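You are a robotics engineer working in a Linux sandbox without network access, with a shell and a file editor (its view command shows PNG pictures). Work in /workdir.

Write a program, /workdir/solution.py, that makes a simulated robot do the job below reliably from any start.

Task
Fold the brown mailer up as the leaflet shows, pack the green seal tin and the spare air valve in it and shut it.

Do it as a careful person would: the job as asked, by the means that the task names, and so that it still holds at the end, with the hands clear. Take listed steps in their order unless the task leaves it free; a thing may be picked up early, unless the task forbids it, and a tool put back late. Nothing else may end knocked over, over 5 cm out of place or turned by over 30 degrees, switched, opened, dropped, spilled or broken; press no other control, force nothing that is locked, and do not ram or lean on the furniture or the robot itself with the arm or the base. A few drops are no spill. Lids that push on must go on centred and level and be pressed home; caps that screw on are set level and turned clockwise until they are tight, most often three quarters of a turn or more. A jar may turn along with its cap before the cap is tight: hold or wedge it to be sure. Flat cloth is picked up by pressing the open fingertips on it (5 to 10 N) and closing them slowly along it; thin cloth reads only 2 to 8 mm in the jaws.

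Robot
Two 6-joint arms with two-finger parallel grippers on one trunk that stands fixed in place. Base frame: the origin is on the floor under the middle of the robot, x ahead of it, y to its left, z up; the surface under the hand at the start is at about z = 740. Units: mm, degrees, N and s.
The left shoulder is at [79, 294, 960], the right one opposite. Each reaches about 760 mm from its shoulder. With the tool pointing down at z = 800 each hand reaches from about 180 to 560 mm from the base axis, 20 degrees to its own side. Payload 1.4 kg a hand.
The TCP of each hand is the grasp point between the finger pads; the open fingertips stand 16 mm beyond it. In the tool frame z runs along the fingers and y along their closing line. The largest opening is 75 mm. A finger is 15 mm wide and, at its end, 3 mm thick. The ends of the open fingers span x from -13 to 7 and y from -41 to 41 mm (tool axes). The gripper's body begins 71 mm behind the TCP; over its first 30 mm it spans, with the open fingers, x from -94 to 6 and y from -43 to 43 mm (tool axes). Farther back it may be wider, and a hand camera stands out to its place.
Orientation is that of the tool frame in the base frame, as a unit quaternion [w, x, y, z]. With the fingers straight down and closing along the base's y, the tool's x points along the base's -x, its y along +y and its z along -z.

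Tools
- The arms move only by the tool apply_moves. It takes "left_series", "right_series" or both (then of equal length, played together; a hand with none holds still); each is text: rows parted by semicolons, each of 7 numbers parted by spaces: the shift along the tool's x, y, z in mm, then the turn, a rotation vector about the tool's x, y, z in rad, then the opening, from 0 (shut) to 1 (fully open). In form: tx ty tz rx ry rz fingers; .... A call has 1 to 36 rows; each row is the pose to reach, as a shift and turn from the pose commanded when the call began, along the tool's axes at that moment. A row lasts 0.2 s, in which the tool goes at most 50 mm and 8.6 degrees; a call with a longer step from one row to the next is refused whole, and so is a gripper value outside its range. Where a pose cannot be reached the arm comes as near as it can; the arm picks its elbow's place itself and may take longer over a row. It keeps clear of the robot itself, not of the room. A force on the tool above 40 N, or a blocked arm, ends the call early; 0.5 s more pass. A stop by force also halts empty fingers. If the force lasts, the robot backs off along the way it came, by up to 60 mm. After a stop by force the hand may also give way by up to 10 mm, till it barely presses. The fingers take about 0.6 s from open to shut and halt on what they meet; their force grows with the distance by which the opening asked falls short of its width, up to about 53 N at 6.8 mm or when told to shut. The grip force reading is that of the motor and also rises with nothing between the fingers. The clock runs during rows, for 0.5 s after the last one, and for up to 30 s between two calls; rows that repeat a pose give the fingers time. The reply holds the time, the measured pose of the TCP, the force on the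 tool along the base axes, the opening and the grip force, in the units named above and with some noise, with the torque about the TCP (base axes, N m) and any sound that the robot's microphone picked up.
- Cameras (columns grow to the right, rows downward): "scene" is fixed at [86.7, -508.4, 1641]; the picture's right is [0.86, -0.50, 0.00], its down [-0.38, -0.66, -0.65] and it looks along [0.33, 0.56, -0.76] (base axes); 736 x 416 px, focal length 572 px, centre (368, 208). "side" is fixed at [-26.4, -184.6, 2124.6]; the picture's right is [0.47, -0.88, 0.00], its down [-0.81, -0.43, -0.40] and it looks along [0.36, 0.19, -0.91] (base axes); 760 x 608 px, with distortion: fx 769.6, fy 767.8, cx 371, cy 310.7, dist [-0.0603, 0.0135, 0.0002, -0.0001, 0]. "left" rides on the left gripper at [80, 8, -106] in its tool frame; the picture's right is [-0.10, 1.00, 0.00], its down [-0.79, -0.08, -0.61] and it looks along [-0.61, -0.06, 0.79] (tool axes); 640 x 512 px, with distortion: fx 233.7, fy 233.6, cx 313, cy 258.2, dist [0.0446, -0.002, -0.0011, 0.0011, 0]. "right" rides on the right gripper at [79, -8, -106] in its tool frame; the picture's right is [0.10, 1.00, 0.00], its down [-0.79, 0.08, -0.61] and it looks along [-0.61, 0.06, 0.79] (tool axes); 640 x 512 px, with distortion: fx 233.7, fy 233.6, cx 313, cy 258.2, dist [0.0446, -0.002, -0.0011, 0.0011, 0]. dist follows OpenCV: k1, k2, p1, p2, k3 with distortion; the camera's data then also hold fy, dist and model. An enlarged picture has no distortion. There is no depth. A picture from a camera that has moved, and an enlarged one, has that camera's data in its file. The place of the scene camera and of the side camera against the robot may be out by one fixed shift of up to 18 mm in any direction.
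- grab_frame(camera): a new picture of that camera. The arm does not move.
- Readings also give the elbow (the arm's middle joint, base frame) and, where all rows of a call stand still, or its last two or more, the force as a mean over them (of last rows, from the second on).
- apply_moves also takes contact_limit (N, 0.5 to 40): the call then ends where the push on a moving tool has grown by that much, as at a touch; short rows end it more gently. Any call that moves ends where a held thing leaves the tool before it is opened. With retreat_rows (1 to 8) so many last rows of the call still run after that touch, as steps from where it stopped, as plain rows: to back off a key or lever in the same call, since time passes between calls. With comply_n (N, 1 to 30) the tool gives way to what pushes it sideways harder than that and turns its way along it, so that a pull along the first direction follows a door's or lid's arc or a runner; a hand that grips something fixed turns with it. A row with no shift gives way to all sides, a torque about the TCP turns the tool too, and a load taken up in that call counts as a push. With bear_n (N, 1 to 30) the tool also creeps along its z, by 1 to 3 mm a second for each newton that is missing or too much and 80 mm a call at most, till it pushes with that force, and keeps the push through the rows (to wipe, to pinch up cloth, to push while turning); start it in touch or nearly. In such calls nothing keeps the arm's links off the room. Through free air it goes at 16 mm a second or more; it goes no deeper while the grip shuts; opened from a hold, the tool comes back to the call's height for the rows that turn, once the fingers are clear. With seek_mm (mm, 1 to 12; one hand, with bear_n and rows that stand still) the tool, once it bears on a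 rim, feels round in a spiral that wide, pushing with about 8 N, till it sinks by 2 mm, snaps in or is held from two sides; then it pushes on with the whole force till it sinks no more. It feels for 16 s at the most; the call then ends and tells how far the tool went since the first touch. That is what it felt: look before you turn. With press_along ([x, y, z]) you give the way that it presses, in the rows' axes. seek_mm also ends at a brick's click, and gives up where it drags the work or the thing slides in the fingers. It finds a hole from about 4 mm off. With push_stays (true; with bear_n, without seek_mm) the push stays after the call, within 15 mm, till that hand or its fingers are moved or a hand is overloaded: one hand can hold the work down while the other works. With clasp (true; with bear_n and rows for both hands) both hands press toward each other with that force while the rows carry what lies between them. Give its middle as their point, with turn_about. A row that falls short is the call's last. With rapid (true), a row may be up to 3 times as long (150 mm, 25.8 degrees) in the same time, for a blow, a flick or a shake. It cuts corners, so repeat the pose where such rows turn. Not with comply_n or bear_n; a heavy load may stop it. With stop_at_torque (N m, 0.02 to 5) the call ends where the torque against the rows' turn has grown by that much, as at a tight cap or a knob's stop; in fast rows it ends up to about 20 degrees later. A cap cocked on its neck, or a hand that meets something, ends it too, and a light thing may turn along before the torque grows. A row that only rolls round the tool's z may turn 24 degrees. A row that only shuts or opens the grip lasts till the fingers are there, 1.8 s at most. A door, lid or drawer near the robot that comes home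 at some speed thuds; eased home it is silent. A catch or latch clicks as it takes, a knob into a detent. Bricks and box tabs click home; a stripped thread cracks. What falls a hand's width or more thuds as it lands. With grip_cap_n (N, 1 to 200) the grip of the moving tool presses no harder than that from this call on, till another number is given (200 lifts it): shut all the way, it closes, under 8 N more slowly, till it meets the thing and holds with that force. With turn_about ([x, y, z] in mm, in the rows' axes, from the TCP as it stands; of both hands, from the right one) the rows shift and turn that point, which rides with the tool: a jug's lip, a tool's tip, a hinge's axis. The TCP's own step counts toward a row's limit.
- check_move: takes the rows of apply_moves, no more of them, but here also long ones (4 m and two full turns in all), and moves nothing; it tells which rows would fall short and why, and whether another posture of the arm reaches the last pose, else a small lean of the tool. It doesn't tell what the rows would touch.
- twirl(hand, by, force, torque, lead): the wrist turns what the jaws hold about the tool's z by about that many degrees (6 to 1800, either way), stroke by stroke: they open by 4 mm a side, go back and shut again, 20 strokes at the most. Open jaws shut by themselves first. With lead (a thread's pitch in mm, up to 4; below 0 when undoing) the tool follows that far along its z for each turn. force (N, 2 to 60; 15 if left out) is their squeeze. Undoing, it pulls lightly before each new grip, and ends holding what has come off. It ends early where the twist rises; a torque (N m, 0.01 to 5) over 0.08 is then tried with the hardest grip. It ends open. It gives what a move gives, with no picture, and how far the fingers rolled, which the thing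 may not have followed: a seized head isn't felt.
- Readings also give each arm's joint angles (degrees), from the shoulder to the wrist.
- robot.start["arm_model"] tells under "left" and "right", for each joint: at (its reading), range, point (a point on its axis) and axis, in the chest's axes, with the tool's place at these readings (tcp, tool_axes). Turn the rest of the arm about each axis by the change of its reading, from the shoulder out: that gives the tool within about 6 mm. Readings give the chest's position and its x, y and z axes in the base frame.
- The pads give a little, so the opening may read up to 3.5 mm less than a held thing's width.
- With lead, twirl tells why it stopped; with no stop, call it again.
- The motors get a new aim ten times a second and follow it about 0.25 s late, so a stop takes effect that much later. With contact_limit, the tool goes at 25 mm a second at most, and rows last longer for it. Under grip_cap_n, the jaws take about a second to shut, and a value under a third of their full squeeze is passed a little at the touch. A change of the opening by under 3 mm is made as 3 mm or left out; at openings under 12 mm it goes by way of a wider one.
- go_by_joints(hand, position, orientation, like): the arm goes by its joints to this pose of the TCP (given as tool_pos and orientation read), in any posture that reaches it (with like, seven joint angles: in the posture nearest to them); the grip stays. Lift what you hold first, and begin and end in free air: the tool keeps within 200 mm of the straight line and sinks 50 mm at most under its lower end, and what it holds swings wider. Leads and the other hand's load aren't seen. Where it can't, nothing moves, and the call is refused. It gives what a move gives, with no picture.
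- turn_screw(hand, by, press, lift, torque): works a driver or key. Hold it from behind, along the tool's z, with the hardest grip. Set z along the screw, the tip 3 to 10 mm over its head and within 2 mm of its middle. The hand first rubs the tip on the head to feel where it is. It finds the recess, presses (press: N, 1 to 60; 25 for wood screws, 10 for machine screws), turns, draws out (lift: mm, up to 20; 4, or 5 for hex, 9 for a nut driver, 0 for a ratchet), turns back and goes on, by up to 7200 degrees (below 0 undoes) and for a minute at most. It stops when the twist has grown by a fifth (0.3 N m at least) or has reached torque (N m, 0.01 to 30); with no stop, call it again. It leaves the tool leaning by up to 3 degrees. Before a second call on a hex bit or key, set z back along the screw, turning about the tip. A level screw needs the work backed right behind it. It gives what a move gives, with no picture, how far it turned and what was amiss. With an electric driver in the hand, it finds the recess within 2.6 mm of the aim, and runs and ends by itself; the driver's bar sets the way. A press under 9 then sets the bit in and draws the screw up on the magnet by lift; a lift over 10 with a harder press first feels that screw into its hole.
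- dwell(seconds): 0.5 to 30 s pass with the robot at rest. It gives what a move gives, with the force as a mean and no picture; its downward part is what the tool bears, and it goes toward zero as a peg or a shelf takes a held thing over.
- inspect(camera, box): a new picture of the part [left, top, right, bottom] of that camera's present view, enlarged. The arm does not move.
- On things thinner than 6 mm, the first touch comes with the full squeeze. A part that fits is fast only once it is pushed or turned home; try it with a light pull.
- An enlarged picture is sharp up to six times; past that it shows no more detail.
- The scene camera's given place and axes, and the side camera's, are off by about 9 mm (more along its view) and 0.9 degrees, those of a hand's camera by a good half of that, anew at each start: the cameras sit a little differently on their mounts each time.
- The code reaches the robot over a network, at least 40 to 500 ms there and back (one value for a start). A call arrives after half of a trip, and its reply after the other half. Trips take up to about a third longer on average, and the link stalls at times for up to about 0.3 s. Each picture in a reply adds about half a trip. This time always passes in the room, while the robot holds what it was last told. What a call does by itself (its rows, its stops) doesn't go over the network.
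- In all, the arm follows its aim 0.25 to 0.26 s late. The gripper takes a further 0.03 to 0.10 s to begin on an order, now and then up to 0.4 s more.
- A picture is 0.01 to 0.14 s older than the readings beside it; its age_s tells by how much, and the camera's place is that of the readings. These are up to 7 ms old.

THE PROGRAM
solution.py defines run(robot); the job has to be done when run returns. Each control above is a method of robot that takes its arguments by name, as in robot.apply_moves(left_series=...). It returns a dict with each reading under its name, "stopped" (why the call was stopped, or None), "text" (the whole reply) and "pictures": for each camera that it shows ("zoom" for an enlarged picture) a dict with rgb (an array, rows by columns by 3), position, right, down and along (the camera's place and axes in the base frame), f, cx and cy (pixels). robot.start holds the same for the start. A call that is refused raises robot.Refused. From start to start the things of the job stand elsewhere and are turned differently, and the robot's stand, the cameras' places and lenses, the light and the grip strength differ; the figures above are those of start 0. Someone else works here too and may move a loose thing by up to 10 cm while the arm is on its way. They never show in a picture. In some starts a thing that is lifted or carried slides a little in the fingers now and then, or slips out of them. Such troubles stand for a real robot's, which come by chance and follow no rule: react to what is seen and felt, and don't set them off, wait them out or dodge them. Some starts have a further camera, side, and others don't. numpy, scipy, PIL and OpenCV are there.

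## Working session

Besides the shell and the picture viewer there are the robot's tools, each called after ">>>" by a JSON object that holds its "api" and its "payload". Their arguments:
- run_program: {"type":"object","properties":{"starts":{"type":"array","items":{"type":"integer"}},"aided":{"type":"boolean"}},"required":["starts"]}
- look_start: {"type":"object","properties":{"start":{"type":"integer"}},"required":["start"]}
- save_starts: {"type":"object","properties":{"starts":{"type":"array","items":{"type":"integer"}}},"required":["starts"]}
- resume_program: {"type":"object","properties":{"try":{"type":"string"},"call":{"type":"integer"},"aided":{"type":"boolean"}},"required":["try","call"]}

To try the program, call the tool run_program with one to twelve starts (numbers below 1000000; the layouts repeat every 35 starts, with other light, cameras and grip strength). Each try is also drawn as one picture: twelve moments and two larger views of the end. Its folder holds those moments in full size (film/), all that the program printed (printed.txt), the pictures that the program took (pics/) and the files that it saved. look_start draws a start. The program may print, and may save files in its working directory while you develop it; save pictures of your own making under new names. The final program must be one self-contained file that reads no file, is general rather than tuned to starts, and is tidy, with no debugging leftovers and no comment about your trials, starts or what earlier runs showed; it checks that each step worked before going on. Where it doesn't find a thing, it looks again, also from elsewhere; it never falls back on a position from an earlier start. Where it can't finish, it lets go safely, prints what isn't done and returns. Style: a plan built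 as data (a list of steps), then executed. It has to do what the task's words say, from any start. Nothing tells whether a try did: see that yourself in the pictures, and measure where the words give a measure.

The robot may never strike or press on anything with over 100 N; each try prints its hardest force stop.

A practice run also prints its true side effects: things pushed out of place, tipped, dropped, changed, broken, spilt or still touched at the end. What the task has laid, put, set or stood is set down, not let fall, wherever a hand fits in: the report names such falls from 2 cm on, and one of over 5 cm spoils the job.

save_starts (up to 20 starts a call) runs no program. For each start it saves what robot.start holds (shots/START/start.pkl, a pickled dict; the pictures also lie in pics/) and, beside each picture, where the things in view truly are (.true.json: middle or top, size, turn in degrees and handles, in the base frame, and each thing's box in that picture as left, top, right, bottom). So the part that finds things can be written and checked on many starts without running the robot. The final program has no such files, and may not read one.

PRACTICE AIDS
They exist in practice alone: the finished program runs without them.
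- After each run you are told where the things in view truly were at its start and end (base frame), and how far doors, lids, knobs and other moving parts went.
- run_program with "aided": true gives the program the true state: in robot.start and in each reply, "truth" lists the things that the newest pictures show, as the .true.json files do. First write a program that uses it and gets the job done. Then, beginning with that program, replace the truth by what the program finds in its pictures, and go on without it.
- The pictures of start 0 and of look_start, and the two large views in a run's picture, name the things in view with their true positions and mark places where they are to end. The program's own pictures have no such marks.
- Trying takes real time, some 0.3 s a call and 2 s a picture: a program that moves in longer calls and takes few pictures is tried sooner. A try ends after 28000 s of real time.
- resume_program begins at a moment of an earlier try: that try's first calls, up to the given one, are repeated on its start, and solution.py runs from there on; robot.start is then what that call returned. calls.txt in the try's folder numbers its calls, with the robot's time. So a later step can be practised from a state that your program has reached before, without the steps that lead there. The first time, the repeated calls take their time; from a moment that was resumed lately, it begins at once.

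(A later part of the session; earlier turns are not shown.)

```bash
cd /workdir && cat lib/e_eyes.py lib/f_poses.py lib/g_room.py lib/i_plan.py
```

```text
# ---------------------------------------------------------------- the hands' cameras

class Eyes:
    """Takes pictures with the hands' cameras and calibrates the arms on the flat blank."""

    def __init__(self, body):
        self.body = body
        self.nominal = {}
        self.sightings = []

    def grab(self, camera):
        return View(self.body.robot.grab_frame(camera=camera)["pictures"][camera])

    def look(self, hand):
        """A picture whose camera stands where the calibration puts it, with the motor angles."""
        view, arm = self.grab(hand), self.body.arms[hand]
        place, axes = view.place
        if hand not in self.nominal:
            p, R = self.body.reading(hand)
            self.nominal[hand] = R.T @ (place - p), R.T @ axes
        R = axes @ self.nominal[hand][1].T
        view.q = arm.solve(place - R @ self.nominal[hand][0], R)
        view.place, view.doubt = self.camera(hand, view.q), 1 + np.linalg.norm(arm.push) / 15
        return view

    def camera(self, hand, q, calibration=None):
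        arm = self.body.arms[hand]
        p, R = arm.true_pose(q, calibration)
        offset, axes = displaced(self.nominal[hand], arm.mount)
        return p + R @ offset, R @ axes

    def find_mount(self, hand, view):
        mount = fit_mount(view, self.nominal[hand], self.body.gap(hand))
        if mount is not None:
            self.body.arms[hand].mount = mount
            view.place = self.camera(hand, view.q)
        return mount is not None

    def sight_blank(self, hand, view, blank):
        """Adds one picture of the flat blank to the calibration, and corrects the blank's place."""
        evidence, = view.from_above(BOARD, 1.0 * view.card - view.table)
        apparent, share = match_blank(evidence, blank.place[2] + np.arange(-14, 15, 2))
        fit = fit_camera(view, apparent) if share > 0.2 else None
        if fit is not None:
            (p, R), information = fit
            spread = np.linalg.inv(information) + np.diag(vec(0.5, 0.5, 0.5, 0.15, 0.15, 0.15) ** 2)
            weight = np.linalg.cholesky(np.linalg.inv(spread)).T
            self.sightings.append((hand, view.q, apparent.local(p), apparent.axes.T @ R, weight))
            self.calibrate(blank)

    def misses(self, x):
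        """For each sighting, how far these calibrations and this place of the blank miss it, in its own spreads."""
        count, rows = len(CALIBRATION_SPREAD), []
        blank = Mailer(x[2 * count:])
        for hand, q, place, axes, weight in self.sightings:
            p, R = self.camera(hand, q, x[count * HANDS.index(hand):][:count])
            rows.append(weight @ np.r_[p - blank.point(place), np.degrees(rotvec(R @ (blank.axes @ axes).T))])
        return np.array(rows)

    def calibrate(self, blank):
        left, right = (self.body.arms[hand] for hand in HANDS)
        x = np.r_[left.calibration, right.calibration, blank.place]
        spread = 3 * np.r_[CALIBRATION_SPREAD, CALIBRATION_SPREAD, 50, 50, 20]
        x, _ = refine(lambda y: self.misses(y).ravel() / 3, x, np.r_[0 * x[:-3], blank.place], spread, 1.0)
        left.calibration, right.calibration, blank.place = np.split(x, [len(CALIBRATION_SPREAD), len(x) - 3])
        self.miss = np.sqrt((self.misses(x) ** 2).mean(1))


# ---------------------------------------------------------------- poses of the hands
# Those that take a hand are written for the right one and mirrored for the left.

X_AXIS = vec(1, 0, 0)
PACKING_LEAN = 30


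def pointing(point, camera, lean, gap=None, push=(0, 0, 0)):
    """Fingers down, leaning toward the camera, which stands at this heading from them."""
    side = level(camera)
    return Pose(point, frame(-side * sin(lean) - UP * cos(lean), side), gap, push=push)


def lookout(hand, m):
    """Open fingers that point at the mailer from the hand's own side."""
    s, (x, y) = SIDE[hand], np.clip(m.place[:2], (410, -240), (460, 60))
    aside = 170 + 35 * max(0, s * cos(m.place[2]))
    return Pose(vec(x - 95, y - aside * s, TABLE + 150), frame((0.35, 0.55 * s, -0.75), (-0.5, -0.8 * s, 0)), 75)


def calibration_tour(hand, x, y):
    s = -SIDE[hand]
    for ahead, aside, height, yaw, inward, forward in (
            (0, 20, 110, 0, 0, 0), (0, 40, 50, -45, 0, 0), (-20, 40, 50, 0, 35, 0), (0, 20, 50, 90, 30, 0),
            (0, 40, 50, 60, 0, 0), (20, 40, 50, 0, -5, 35), (-60, 70, 50, 20, -15, -5), (-30, 90, 60, -10, 50, 10)):
        axes = about(X_AXIS, -s * inward) @ about((0, 1, 0), -forward) @ about(UP, -s * yaw) @ np.diag([-1.0, 1, -1])
        yield Pose(vec(np.clip(x, 350, 410) + ahead, s * (aside + max(s * y, -20)), TABLE + height), axes, 75)


def back_pin(m, height, press=0, y=92, lean=52):
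    """A shut fingertip that pins the back wall to the table."""
    return m.tool(RIGHT, (15, y, height), (-0.25, -sin(lean), -cos(lean)), X_AXIS, 0, (0, -press / 8, -press), vec(-1, 3, 16))


def lifter(m, y, height, pitch=-3, inward=0, press=0, lean=0, gap=0):
    """A fingertip at the blank's front edge: of shut jaws the inner one's back, of open jaws the outer one's pad."""
    along = (-sin(lean), sin(pitch) * cos(lean), -cos(pitch) * cos(lean))
    return m.tool(RIGHT, (25, y, height), along, X_AXIS, gap, (0, inward, -press), vec(-1, gap / 2 or -3, 16))


def lifter_on_arc(m, angle, radius=164.3, pitch=-3, radial=0, along=0, lean=0, floor=-2, gap=0):
    """The same fingertip on its way round the back crease."""
    return lifter(m, BACK_CREASE[1] - radius * cos(angle), floor + radius * sin(angle), pitch,
                  radial * cos(angle) + along * sin(angle), radial * sin(angle) - along * cos(angle), lean, gap)


def front_grip(m, hand, angle, gap=None, press=0, up=33, tipped=0):
    """Jaws on the front wall, which stands at this angle to the table."""
    x, lean = 40, 24
    rise = vec(0, -cos(angle), sin(angle))
    foot = BACK_CREASE + vec(x, -103 * cos(tipped), 103 * sin(tipped))
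    return m.tool(hand, foot + up * rise, -rise * cos(lean) - X_AXIS * sin(lean), X_AXIS, gap, (0, 0, -press))


def leaning(m, hand, point, outward, forward, camera, gap=0, push=(0, 0, 0)):
    along = (-np.tan(np.radians(outward)), np.tan(np.radians(forward)), -1)
    return m.tool(hand, point, along, level(camera), gap, push)


def ear_pusher(m, hand, end, angle, forward, camera, radius, height, force=0):
    """A shut fingertip behind the front (end -1) or back (end 1) ear, folded so far."""
    point = (90 + radius * cos(angle) + 8 * sin(angle), end * (51.5 - radius * sin(angle) + 8 * cos(angle)), height)
    return leaning(m, hand, point, 48, forward, camera, push=force * vec(-sin(angle), -end * cos(angle), 0))


def straddle(m, hand, x, height, outward=0, gap=0, push=(0, 0, 0), forward=30, y=-16):
    """Jaws across a side wall, placed by the inner fingertip."""
    pose = leaning(m, hand, (x, y, height), outward, forward, -90, gap, push)
    across = pose.R[:, 1] * np.sign(pose.R[:, 1] @ m.axes[:, 0] * SIDE[hand])
    return pose.moved(across * gap / 2, push=pose.push)


def side_raiser(m, hand, angle, outward, gap, force=1.5):
    """The inner fingertip under the side flap, raised so far."""
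    radius = np.interp(angle, (10, 50), (108, 92))
    x, height = 93.3 + radius * cos(angle) + 4 * sin(angle), 1.5 + radius * sin(angle) - 4 * cos(angle)
    return straddle(m, hand, x, height, outward, gap, force * vec(-sin(angle), 0, cos(angle)))


def side_roller(m, hand, angle, outward, gap, radius, force=3, press=0):
    """The inner fingertip on the inner wall, rolled so far over the outer one."""
    centre = vec(np.interp(angle, (0, 180), (93.3, 86.6)), np.interp(angle, (0, 90, 180), (63, 66, 63)))
    x, height = centre + radius * vec(-sin(angle), cos(angle)) + 2.5 * vec(cos(angle), sin(angle))
    return straddle(m, hand, x, height, outward, gap, -force * vec(cos(angle), 0, sin(angle)) - press * UP)


def side_grip(m, hand, height, gap=0, press=0, forward=32, y=-16):
    """Jaws centred on a standing side wall."""
    return straddle(m, hand, 90 - gap / 2, height, 0, gap, (0, 0, -press), forward, y)


def ear_grip(m, hand, y, height, gap=0, press=0, back=90):
    """Jaws across the ears; they turn with the back wall, which stands at this angle."""
    pose = straddle(m, hand, 90 - gap / 2, height, 0, gap, forward=44, y=y)
    return pose.turned(m.point(BACK_CREASE), about(m.axes[:, 0], back - 90), gap, (0, 0, -press))


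def packer(m, hand, x, y, height):
    """Jaws that carry a thing over or into the box."""
    return m.tool(hand, (x, y, height), (0, sin(PACKING_LEAN), -cos(PACKING_LEAN)), (0, -1, 0))


def over_box(m, hand, x, y, height, gap, press=0):
    """Nearly upright fingers over or in the open box; the camera looks down into it."""
    return m.tool(hand, (x, y, height), (-sin(12), sin(11), -1), X_AXIS, gap, (0, 0, -press))


def lid_grip(m, hand, flap, up, x, lean, gap=None, press=0):
    """Jaws on the tuck flap, folded so far, over the upright lid; below the crease they hold the lid too."""
    rise = vec(0, -sin(flap), cos(flap))
    return m.tool(hand, LID_CREASE + vec(x, 0, 99.5) + up * rise, -rise * cos(lean) - X_AXIS * sin(lean), X_AXIS, gap, (0, 0, -press))


def wing_pusher(m, hand, angle, radius=32, behind=7, up=62, force=0):
    """A shut fingertip behind a wing of the upright lid, folded so far."""
    point = LID_CREASE + vec(82 + radius * cos(angle) + behind * sin(angle), behind * cos(angle) - radius * sin(angle), up)
    return m.tool(hand, point, (-sin(58), 0, -cos(58)), (0, -0.3, 1), 0, force * vec(-sin(angle), -cos(angle), 0))


def roof_grip(m, hand, lid, flap, gap=None, above=0, press=0):
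    """Upright jaws over the flap's crease, the front fingertip on the flap and the other on the lid."""
    tip = LID_CREASE + 99.5 * vec(0, -sin(lid), cos(lid)) + 38 * vec(0, -sin(lid + flap), cos(lid + flap))
    tip = tip + (2 + above) * vec(0, cos(lid + flap), sin(lid + flap))
    if gap is None:
        gap = ((LID_CREASE - tip) @ vec(0, cos(lid), sin(lid)) + BOARD / 2) / cos(lid)
    return m.tool(hand, tip + vec(5, gap / 2, 0), (-sin(32), 0, -cos(32)), X_AXIS, gap, (0, 0, -press), vec(6, 0, 16))


def lid_pusher(m, hand, lid, tilt, gap, press):
    """The rear one of these fingertips on the lid, shut so far; the jaws tilt toward the front."""
    point = LID_CREASE + 76 * vec(0, -sin(lid), cos(lid)) + vec(5, 0, BOARD / 2)
    along = about(X_AXIS, tilt) @ (-sin(32), 0, -cos(32))
    return m.tool(hand, point, along, X_AXIS, gap, (0, 0, -press), vec(6, -SIDE[hand] * gap / 2, 16))


# ---------------------------------------------------------------- where to work

STAND_FRONT, STAND_TOP = 150, 930
HAND_BALLS = vec((80, 0, -122, 20), (-75, 40, -65, 25), (-75, -40, -65, 25), (-15, 40, -65, 22), (-15, -40, -65, 22), (0, 0, 5, 12))
WALLS_UP = {"front": 90, "back": 60}
BOXED = {"front": 90, "back": 90, **{f"{hand} {part}": 90 for hand in HANDS for part in ("front ear", "back ear", "outer", "top", "inner")}}


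def blank_poses(m):
    return {LEFT: [lifter(m, -130, 5, 45), lifter_on_arc(m, 20, 150, 65, lean=10), lifter_on_arc(m, 12, 182, 18, gap=70), lifter_on_arc(m, 36, pitch=37, gap=70), lifter(m, -180, 150, 10), lifter_on_arc(m, 45, 105, 55, lean=15), lifter_on_arc(m, 133, 66, 12, lean=15)],
            RIGHT: [back_pin(m, 3), back_pin(m, 130, y=150, lean=25), front_grip(m, RIGHT, 80, up=100, tipped=80), front_grip(m, RIGHT, 147)]}


def holding_poses(m, hand):
    return [front_grip(m, hand, 91), front_grip(m, hand, 78), ear_grip(m, hand, 10, 17) if hand == LEFT else side_grip(m, hand, 36)]


def side_poses(m, hand):
    return [leaning(m, hand, (170, 92, 22), 48, 10, -90), leaning(m, hand, (150, 48, 30), 48, 38, 5),
            ear_pusher(m, hand, -1, 0, 12, 0, 37, 36), ear_pusher(m, hand, -1, 140, 0, 0, 37, 36), ear_pusher(m, hand, 1, 145, 21, 9, 31, 28),
            straddle(m, hand, 250, 70, 52), straddle(m, hand, 240, 14, 52), side_raiser(m, hand, 88, 48, 40), side_grip(m, hand, 100, 30, y=-56)]


def wing_poses(m, hand):
    return [wing_pusher(m, hand, 0, 90, 28), wing_pusher(m, hand, 0), wing_pusher(m, hand, 160), lid_grip(m, hand, 0, -8, 55, 35),
            lid_grip(m, hand, 0, 50, 100, 45), packer(m, hand, 30, -30, 92), packer(m, hand, 30, -7, 11), over_box(m, hand, -20, -18, 125, 0)]


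# Name -> (the place wished for, the least distance from the table's edge, the mailer's shape, the hands' farthest poses).
STATIONS = {
    "blank": ((410, -45, 183), 85, {}, blank_poses),
    LEFT: ((415, -130, -89), 80, WALLS_UP, lambda m: {LEFT: side_poses(m, LEFT), RIGHT: holding_poses(m, RIGHT)}),
    RIGHT: ((415, -5, -90), 80, WALLS_UP, lambda m: {RIGHT: side_poses(m, RIGHT) + [ear_grip(m, RIGHT, 9, 90, 44, back=60)], LEFT: holding_poses(m, LEFT)}),
    "wings": ((415, -5, -89), 80, BOXED, lambda m: {hand: wing_poses(m, hand) for hand in HANDS}),
    "flap": ((435, -35, -108), 80, BOXED,
             lambda m: {RIGHT: [lid_grip(m, RIGHT, 80, 24, 30, 30), roof_grip(m, RIGHT, 0, 46, 44, above=25)]}),
}


class Room:
    """What the arms have to mind: the table's edge, the leaflet, the robot's stand and their own limits."""

    def __init__(self, arms, edge, corner, facing):
        self.arms, self.edge, self.corner = arms, edge, corner
        self.leaflet_axes = about(UP, facing) @ about((0, 1, 0), LEAFLET_LEAN)

    def leaflet_gap(self, points):
        depth, along, up = ((points - self.corner) @ self.leaflet_axes).T
        return np.linalg.norm([np.minimum(depth, 0), np.minimum(along, 0), np.maximum(up - LEAFLET_HEIGHT, 0)], axis=0) - np.maximum(
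            np.minimum(depth, along), 0)

    def clearance(self, hand, pose):
        """Millimetres that the hand and wrist have to spare at this pose; a degree in a joint counts for 2.5."""
        arm = self.arms[hand]
        q = arm.solve(pose.p, pose.R)
        (_, _, forearm, wrist), _ = arm.chain(q)
        housing = wrist - 60 * (level(q[0]) * cos(q[1:4].sum()) - UP * sin(q[1:4].sum()))
        balls = np.r_[pose.p + HAND_BALLS[:, :3] @ pose.R.T, [wrist, housing, forearm]]
        radii = np.r_[HAND_BALLS[:, 3], 30, 35, 42]
        stand = np.maximum(balls[:, 0] - STAND_FRONT, balls[:, 2] - STAND_TOP) + 10
        joints = 2.5 * min((q - JOINT_LOW).min(), (JOINT_HIGH - q).min())
        stretch = 2 * (UPPER_ARM + FOREARM) * (1 - cos((q[2] - ELBOW_BEND) / 2))
        return min(joints, stretch, (np.minimum(self.leaflet_gap(balls), stand) - radii).min())

    def spare(self, name, place):
        """The clearances of the mailer and the hands when it stands here for the work of this station."""
        _, inset, angles, poses = STATIONS[name]
        m = Mailer(place, angles)
        hands = [self.clearance(hand, pose) for hand, each in poses(m).items() for pose in each]
        rim = m.outline()[0]
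        return vec(*hands, self.leaflet_gap(rim).min() + 10, 10 + 2 * (rim[:, 0].min() - STAND_FRONT), 40 + 2 * (place[0] - self.edge - inset))

    def station(self, name):
        """The place nearest to the wished one that leaves enough to spare."""
        wish = vec(*STATIONS[name][0])

        def shortfalls(place):
            return np.r_[np.maximum(40 - self.spare(name, place), 0), (place - wish) * (0.15, 0.08, 0.5)]

        starts = [wish + (x, y, yaw) for x in (0, -45) for y in (0, -110, 45) for yaw in (0, 6)]
        start = min(starts, key=lambda place: np.linalg.norm(shortfalls(place)))
        return least_squares(shortfalls, start, x_scale=(20, 20, 4), max_nfev=12).x


# ---------------------------------------------------------------- the plan

@dataclass
class Step:
    name: str
    action: object
    arguments: tuple = ()
    tries: int = 3


PLAN = [
    Step("find the blank and calibrate", Job.survey),
    Step("make room: the valve", Job.clear, (VALVE,), 5),
    Step("make room: the tin", Job.clear, (TIN,), 5),
    Step("turn the blank", Job.turn_blank),
    Step("raise the back wall", Job.raise_back),
    Step("raise the front wall", Job.raise_front),
    Step("fold the left ears in", Job.fold_ears, (LEFT,)),
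    Step("fold the right ears in", Job.fold_ears, (RIGHT,)),
    Step("hold both walls upright", Job.square_walls, (RIGHT,), 1),
    Step("roll the right side in", Job.lock_side, (RIGHT,), 1),
    Step("lock the right side", Job.finish_side, (RIGHT,), 1),
    Step("roll the left side in", Job.lock_side, (LEFT,), 1),
    Step("lock the left side", Job.finish_side, (LEFT,), 1),
    Step("pack the valve", Job.pack, (VALVE, 33), 5),
    Step("pack the tin", Job.pack, (TIN, 25), 5),
    Step("fold the right wing", Job.fold_wing, (RIGHT,)),
    Step("fold the left wing", Job.fold_wing, (LEFT,)),
    Step("fold the tuck flap", Job.fold_flap, (RIGHT,)),
    Step("tuck the flap in", Job.tuck_flap, (RIGHT,)),
    Step("press the lid home", Job.press_lid, (RIGHT,)),
]


def carry_out(step, job, refusal):
    for _ in range(step.tries):
        try:
            step.action(job, *step.arguments)
            return True
        except (Failed, refusal) as trouble:
            print(f"{step.name}: {trouble}")
        try:
            job.let_go()
        except (Failed, refusal) as trouble:
            print(f"letting go: {trouble}")
    return False


def run(robot):
    job = Job(robot)
    for number, step in enumerate(PLAN):
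        if not carry_out(step, job, robot.Refused):
            print("Not done:", "; ".join(rest.name for rest in PLAN[number:]))
            return
    print("The mailer is folded, packed and shut.")
```

```bash
cd /workdir && sed -n 1,400p lib/h_job.py
```

```text
# ---------------------------------------------------------------- the steps
# Each starts with free hands or with the hold that the step before has left, and raises Failed if its check fails.

CARRIER = {TIN: LEFT, VALVE: RIGHT}
GRIP_WIDTH = {TIN: (47, 56), VALVE: (19, 36)}
GRIP_OFFSET = {TIN: 6, VALVE: 10}
FULL_GRIP = 200
HELD_FRONT = 86
# Rows of the flap's angle, the fingers' outward lean, their opening and, if given, their push.
SIDE_RAISING = (30, 52, 0), (50, 52, 10), (70, 50, 25), (88, 48, 40)
SIDE_ROLLING = (20, 46, 40, 33), (45, 42, 42, 33), (70, 40, 44, 31), (95, 42, 48, 28)
SIDE_SETTING = (115, 34, 45, 28), (135, 22, 36, 29, 2), (160, 8, 22, 31, 1)


class Job:
    def __init__(self, robot):
        self.body = Body(robot)
        self.eyes = Eyes(self.body)
        self.move = self.body.move
        self.mailer = self.holder = self.room = None
        self.stations, self.seen, self.locked = {}, {}, []
        self.floor = 0.0

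    # ---- looking

    def watch(self, *hands):
        """Brings these hands to where they overlook the mailer."""
        away = {hand: pose for hand in hands for pose in [lookout(hand, self.mailer)]
                if np.linalg.norm(pose.tip - self.body.pose(hand).tip) > 30 or self.body.gap(hand) < 70}
        if away:
            self.move(away, step=40, swing=True)
        for hand, pose in away.items():
            if np.linalg.norm(self.body.lag(hand)) > 18:
                self.body.jump(hand, pose)

    def locate(self, *loose, doubt=15):
        """Corrects the mailer's place, which may be so many millimetres out, and its loose creases from both hands' pictures."""
        self.follow()
        views = [self.eyes.look(hand) for hand in HANDS]
        fits = [fit_mailer(views, self.mailer, loose, doubt)]
        if fits[0][1] > 0.07 and doubt >= 15:
            fits.append(fit_mailer(views, search_mailer(views, self.mailer, loose), loose, doubt))
        fitted, misfit = min(fits, key=lambda fit: fit[1])
        require(misfit < 0.15, "the mailer does not look as it should")
        self.mailer.place, self.mailer.angles = fitted.place, fitted.angles
        if self.holder:
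            self.attach(self.holder[0])

    def find_blank(self):
        """Finds the flat blank wherever it lies, first from the lookouts, then with the scene camera too."""
        self.watch(*HANDS)
        views = [self.eyes.look(hand) for hand in HANDS]
        for more in ([], ["scene"]):
            maps = [view.from_above(BOARD, 1.0 * view.card - view.table)[0] for view in views + [*map(self.eyes.grab, more)]]
            blank, share = match_blank(sum(maps), np.arange(0, 360, 4))
            if share > 0.9:
                self.mailer.place = blank.place
                return self.locate()
        raise Failed("the blank is not in view")

    def survey(self):
        """Finds table and blank, and calibrates both arms and their cameras on the blank."""
        body, eyes = self.body, self.eyes
        eyes.sightings = []
        for hand in HANDS:
            body.arms[hand].calibration = np.zeros(len(CALIBRATION_SPREAD))
            body.jump(hand, pointing(vec(320, -220 * SIDE[hand], TABLE + 200), 180, 5))
        self.move({hand: body.aimed(hand).moved(gap=75) for hand in HANDS}, hold=2)
        views = [eyes.look(hand) for hand in HANDS] + [eyes.grab("scene")]
        edge = find_table(views)
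        evidence = sum(view.from_above(BOARD, 1.0 * view.card - view.table)[0] for view in views)
        self.mailer, share = match_blank(evidence, np.arange(0, 360, 4))
        require(share > 0.6, "the blank is not in view")
        self.watch(*HANDS)
        for hand in HANDS:
            mounted = False
            for pose in calibration_tour(hand, *self.mailer.place[:2]):
                self.move({hand: pose}, step=40, swing=True, hold=1)
                view = eyes.look(hand)
                mounted = mounted or eyes.find_mount(hand, view)
                eyes.sight_blank(hand, view, self.mailer)
            self.watch(hand)
        for hand in HANDS:
            view = eyes.look(hand)
            eyes.sight_blank(hand, view, self.mailer)
            misses = [miss for miss, sighting in zip(eyes.miss, eyes.sightings) if sighting[0] == hand]
            require(sum(miss < 3 for miss in misses) >= max(6, len(misses) - 1), "the pictures of the blank disagree")
            views.append(view)
        for name in CARRIER:
            found = Sighting.best(find_thing(view, name) for view in views)
            self.seen[name] = [found.centre] if found else []
        self.plan_stations(edge)

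    def plan_stations(self, edge):
        for y, height in ((240, 170), (330, 210)):
            self.move({LEFT: pointing(vec(365, y, TABLE + height), 180, 28, 75)}, step=40, swing=True)
            leaflet = find_leaflet(self.eyes.look(LEFT), edge)
            if leaflet:
                self.room = Room(self.body.arms, edge, *leaflet)
                self.stations = {name: self.room.station(name) for name in STATIONS}
                return
        raise Failed("the leaflet is not in view")

    # ---- holding the mailer

    def attach(self, hand):
        pose = self.body.pose(hand)
        self.holder = hand, self.mailer.local(pose.tip), self.mailer.axes.T @ pose.R

    def follow(self):
        """Takes the mailer's place from the hand that holds it."""
        if self.holder:
            (hand, tip, axes), m = self.holder, self.mailer
            pose = self.body.pose(hand)
            m.place[2] = wrap(heading(pose.R[:, 1]) - heading(axes[:, 1]))
            m.place[:2] = (pose.tip - m.axes @ tip)[:2]

    def stands_at(self, station):
        off = self.mailer.place - self.stations[station]
        return np.linalg.norm(off[:2]) < 20 and abs(wrap(off[2])) < 5

    def carry(self, station, lift=20):
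        """Sets the held mailer down where the next step can reach it, and leans on it a little."""
        self.follow()
        (hand, tip, axes), start = self.holder, self.mailer.place
        way = self.stations[station] - start
        way[2] = wrap(way[2])

        def at(part, height, press=0):
            m = Mailer(start + part * way)
            return Pose(m.point(tip) + height * UP, m.axes @ axes, push=(0, 0, -press))

        parts = 0, 0.25, 0.5, 0.75, 1
        self.watch(OTHER[hand])
        self.move({hand: [at(part, lift) for part in parts] + [at(1, 10)],
                   OTHER[hand]: [lookout(OTHER[hand], Mailer(start + part * way)) for part in parts]}, step=20)
        self.move({hand: [at(1, 1), at(1, 1, 5)]}, step=4)
        require(self.body.gap(hand) > 1, "the mailer has slipped")
        self.locate()

    def bring(self, station, *loose):
        """Moves the box by its front wall, unless it stands well where it is."""
        self.watch(*HANDS)
        self.locate(*loose)
        if not self.stands_at(station) and self.room.spare(station, self.mailer.place).min() < 25:
            self.hold_front(RIGHT)
            self.carry(station, 10)
            self.release_front()
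            self.watch(RIGHT)
            self.locate(*loose)

    def present(self, hand):
        """Has the other hand hold the box where this one can work on its own side."""
        if self.holder and not self.stands_at(hand):
            self.carry(hand)
        (self.hold_side if OTHER[hand] in self.locked else self.hold_front)(OTHER[hand])
        if not self.stands_at(hand):
            self.carry(hand)

    def hold_front(self, hand):
        if self.holder and self.holder[0] == hand:
            return
        self.release_front()
        m = self.mailer
        self.watch(*HANDS)
        self.locate("back")
        angle = m.angles["front"]
        self.move({hand: front_grip(m, hand, angle, 50, up=100)}, step=35, swing=True)
        self.move({hand: front_grip(m, hand, angle, 50)}, step=15)
        self.body.settle(hand)
        self.move({hand: front_grip(m, hand, angle, 0)}, hold=2, grip_cap_n=FULL_GRIP)
        require(1 < self.body.gap(hand) < 5, "the front wall is not in the jaws")
        self.move({hand: front_grip(m, hand, HELD_FRONT, press=9)}, step=10)
        m.angles["front"] = HELD_FRONT
        self.attach(hand)
        self.locate()

    def release_front(self, angle=88):
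        if self.holder:
            self.follow()
            (hand, _, _), m, self.holder = self.holder, self.mailer, None
            lean = about(m.axes[:, 0], m.angles["front"] - angle)
            pose = self.body.pose(hand).turned(m.point(FRONT_CREASE), lean)
            m.angles["front"] = angle
            self.move({hand: pose}, step=10)
            self.move({hand: pose.moved(gap=36)}, hold=1)
            self.move({hand: [pose.moved(lean @ UP * 40), pose.moved(lean @ m.axes @ (30 * SIDE[hand], -25, 80))]}, step=25)

    def hold_side(self, hand, near=False):
        """Takes hold of a locked side wall."""
        if self.holder and self.holder[0] == hand:
            return
        m = self.mailer
        if not near:
            self.watch(*HANDS)
            self.locate()
            self.move({hand: side_grip(m, hand, 100, 30, y=-56)}, step=30, swing=True)
        self.move({hand: side_grip(m, hand, 36, 30)}, step=12, grip_cap_n=FULL_GRIP)
        self.body.settle(hand)
        self.move({hand: side_grip(m, hand, 36)}, hold=3, grip_cap_n=25)
        require(5 < self.body.gap(hand) < 14, "the side wall is not in the jaws")
        self.move({hand: side_grip(m, hand, 36, press=6)}, step=5)
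        self.attach(hand)

    def release_side(self, hand):
        self.follow()
        self.holder, pose = None, self.body.pose(hand)
        self.move({hand: [pose, pose.moved(gap=30)]}, step=10, hold=2, grip_cap_n=FULL_GRIP)
        self.move({hand: pose.moved(self.mailer.axes @ (0, -20, 70))}, step=20)

    def let_go(self):
        """Opens both hands and draws them back along their fingers."""
        self.follow()
        hands, self.holder = sorted(HANDS, key=lambda hand: self.body.arms[hand].push[2], reverse=True), None
        for hand in hands:
            pose = self.body.pose(hand)
            if pose.tip[2] < TABLE + 230:
                self.move({hand: pose}, step=10)
                self.move({hand: pose.moved(gap=min(75, self.body.gap(hand) + 20))}, hold=2, grip_cap_n=FULL_GRIP)
                self.move({hand: pose.moved(25 * UP - 55 * pose.R[:, 2])}, step=15)

    # ---- the loose things

    def find(self, name):
        """Looks for a thing from above: where it was last seen, then all over its side of the table."""
        hand = CARRIER[name]
        spots = [(self.room.edge + x, -SIDE[hand] * y) for y in (300, 170, 450) for x in (80, 200, 330)]
        for spot in self.seen[name] + spots:
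            for _ in range(3):
                toward = heading(self.body.arms[hand].shoulder[:2] - spot)
                poses = [pointing(vec(*spot, TABLE + 110) + level(toward) * (2 * lean - 30), toward, lean, 75)
                         for lean in (5, 10, 0, 15, -5, -10, *range(20, 75, 5))]
                pose = max(poses, key=lambda each: min(self.room.clearance(hand, each), 30))
                if self.room.clearance(hand, pose) < 0:
                    break
                self.move({hand: pose}, step=40, swing=True)
                found = find_thing(self.eyes.look(hand), name)
                if not found:
                    break
                close, spot = np.linalg.norm(found.centre - spot) < 50, found.centre
                if close and found.whole:
                    self.seen[name] = [spot]
                    return found.centre, found.yaw
        raise Failed(f"the {name} is not in view")

    def best_grasp(self, name, centre, yaw, leans):
        """The camera's heading and the lean with which the thing can be taken; None if it is out of reach."""
        def spare(grasp):
            return min(self.room.clearance(CARRIER[name], pointing(vec(*centre, TABLE + height), *grasp)) for height in (9, 70))

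        cameras = np.arange(90, 271, 15) if name == TIN else (yaw, yaw + 180)
        grasp = max(((camera, lean) for camera in cameras for lean in leans),
                    key=lambda each: min(spare(each), 35) - abs(each[1] - PACKING_LEAN) / 10 - 2 * cos(each[0]))
        return grasp if spare(grasp) > 12 else None

    def pull_nearer(self, name, centre):
        """Presses a fingertip on a thing that lies too far away to be gripped, and draws it toward the robot."""
        hand = CARRIER[name]
        toward, goal = heading(self.body.arms[hand].shoulder[:2] - centre), centre + 130 * unit(self.parking(name) - centre)

        def at(lean, place, height, press=0):
            axes = frame(-level(toward) * sin(lean) - UP * cos(lean), level(toward + 90 * SIDE[hand]))
            return Pose(vec(*place, TABLE + height), axes, 0, push=(0, 0, -press))

        leans = [lean for lean in (45, 55, 62, 68) if all(self.room.clearance(hand, at(lean, place, 20)) > 15 for place in (centre, goal))]
        require(leans, f"the {name} is out of reach")
        self.move({hand: at(leans[0], centre, 90)}, step=30, swing=True)
        self.move({hand: at(leans[0], centre, 38)}, step=10)
        self.body.settle(hand)
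        stroke = (centre, 24), (centre, 19, 6), (goal, 19, 6), (goal, 22), (goal, 100)
        self.move({hand: [at(leans[0], *row) for row in stroke]}, step=8)
        self.seen[name] = [goal]

    def pick(self, name, leans):
        """Takes a thing off the table; gives the lean of the grasp."""
        hand = CARRIER[name]
        for _ in range(5):
            centre, yaw = self.find(name)
            grasp = self.best_grasp(name, centre, yaw, leans)
            if grasp is None:
                self.pull_nearer(name, centre)
                continue

            def at(height, gap=None):
                return pointing(vec(*centre, TABLE + height) + GRIP_OFFSET[name] * level(grasp[0]), *grasp, gap)

            self.move({hand: at(60, 75)}, step=30, swing=True, grip_cap_n=FULL_GRIP)
            self.body.settle(hand)
            found = find_thing(self.eyes.look(hand), name)
            if found and found.whole and np.linalg.norm(found.centre - centre) < 15 and (name == TIN or abs(sin(found.yaw - yaw)) < 0.25):
                centre = found.centre
                self.move({hand: at(28)}, step=15)
                self.body.settle(hand)
                self.move({hand: at(8)}, step=8)
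                self.move({hand: at(8, 0)}, hold=3, grip_cap_n=25)
                self.require_held(name)
                self.move({hand: at(40)}, step=15)
                return grasp[1]
        raise Failed(f"the {name} can't be taken")

    def require_held(self, name):
        low, high = GRIP_WIDTH[name]
        require(low < self.body.gap(CARRIER[name]) < high, f"the {name} is not in the jaws")

    def set_down(self, name, pose):
        """Lowers the held thing from a little above this pose till it stands, and opens."""
        hand = CARRIER[name]
        self.require_held(name)
        self.move({hand: [pose.moved(3 * UP), pose.moved(push=(0, 0, -1.5))]}, step=8, hold=1)
        self.move({hand: pose.moved(gap=self.body.gap(hand) + 9)}, hold=2, grip_cap_n=FULL_GRIP)

    def lane(self):
        """The limits to the right and left of what the mailer and the low hands sweep over."""
        y = {name: place[1] for name, place in self.stations.items()}
        return (min(y[LEFT] - 270, y[RIGHT] - 380, y["blank"] - 340, self.pivot()[1] - BLANK_RADIUS - 50),
                max(y[RIGHT] + 270, y[LEFT] + 370))

    def in_the_way(self, place):
        """Whether the mailer would meet a thing here while it is slid, turned and folded."""
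        m, (right, left) = self.mailer, self.lane()
        rim, way = m.outline()[0][:, :2], (self.pivot() - m.point(BLANK_MIDDLE))[:2]
        return right < place[1] < left or min(np.linalg.norm(rim + part * way - place, axis=1).min() for part in np.linspace(0, 1, 8)) < 50

    def parking(self, name, lean=PACKING_LEAN):
        """A free place beside the lane from which the thing can be packed."""
        hand = CARRIER[name]
        spots = [vec(max(self.room.edge + 70, x), self.lane()[hand == LEFT] - SIDE[hand] * y) for y in range(25, 200, 25) for x in (390, 355, 320)]

        def merit(spot):
            spare = min(self.room.clearance(hand, pointing(vec(*spot, TABLE + height), 180, each))
                        for height in (8, 60) for each in (lean, PACKING_LEAN))
            return min(spare, 35) - 100 * self.in_the_way(spot + (0, 15 * SIDE[hand]))

        return max(spots, key=merit)

    def clear(self, name):
        """Puts a thing aside, unless it lies out of the way and within reach."""
        hand = CARRIER[name]
        centre, yaw = self.find(name)
        if self.in_the_way(centre) or self.best_grasp(name, centre, yaw, [PACKING_LEAN]) is None:
            lean = self.pick(name, range(-14, 50, 10))
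            spot = self.parking(name, lean)
            pose = pointing(vec(*spot, TABLE + 8) + GRIP_OFFSET[name] * level(180), 180, lean)
            self.move({hand: pose.moved(32 * UP)}, step=20)
            self.set_down(name, pose)
            self.move({hand: pose.moved(70 * UP)}, step=20)
            self.seen[name] = [spot]
            require(not self.in_the_way(self.find(name)[0]), f"the {name} is still in the way")
        self.watch(hand)

    def look_into_box(self, name):
        """The outline of a thing that lies in the box, in the mailer's frame; None if it isn't there."""
        hand, m = CARRIER[name], self.mailer
        self.move({hand: [over_box(m, hand, 60, -60, 135, 0), over_box(m, hand, -20, -18, 125, 0)]}, step=30, swing=True)
        found = find_thing(self.eyes.look(hand), name)
        self.move({hand: over_box(m, hand, 40, -50, 135, 0)}, step=30)
        if found and found.whole and (abs(m.local(vec(*found.centre, TABLE))) < (85, 50, 1)).all():
            return m.local(np.c_[found.outline, np.full(len(found.outline), TABLE)])

    def put_in(self, name, x):
        hand, m = CARRIER[name], self.mailer
        self.watch(hand)
        self.pick(name, [PACKING_LEAN])

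        def at(y, height, aside=0):
            return packer(m, hand, x + aside, y, height)

        beside = max((-30, -15, 0, 15, 30), key=lambda y: min(self.room.clearance(hand, at(y, 40, 160)), 30))
        self.move({hand: at(beside, 40, 160)}, step=20)
        self.seen[name].insert(0, self.body.pose(hand).tip[:2])
        self.locate()
        self.require_held(name)
        self.move({hand: [at(beside, 90, 140), at(-25, 90), at(-10, 84), at(-7, 30)]}, step=20)
        self.body.settle(hand)
        self.set_down(name, at(-7, 11))
        self.move({hand: [at(-10, 50), at(-45, 120)]}, step=15)

    def pack(self, name, x):
        """Lays a thing in the box, and sees that it leaves room for the tuck flap."""
        hand, m = CARRIER[name], self.mailer
        self.bring("wings")
        if self.look_into_box(name) is None:
            self.put_in(name, x)
        for _ in range(3):
            outline = self.look_into_box(name)
            require(outline is not None, f"the {name} is not in the box")
            (x, y, _), short = outline.mean(0), -37 - outline[:, 1].min()
            if short < 5:
                return self.watch(hand)
            stroke = [(max(y, -24) + way, height, press) for way, height, press in ((0, 80, 0), (0, 26, 0), (0, 21, 4), (short, 21, 4), (short, 80, 0))]
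            self.move({hand: [over_box(m, hand, SIDE[hand] * x, y, height, 0, press) for y, height, press in stroke]}, step=10)
        raise Failed(f"the {name} lies too near the front wall")

    # ---- folding

    def pivot(self):
        """Where the blank's middle can lie while it turns clear of the leaflet."""
        middle = Mailer(self.stations["blank"]).point(BLANK_MIDDLE)
        while self.room.leaflet_gap(middle[None])[0] < BLANK_RADIUS + 15:
            middle[1] -= 10
```

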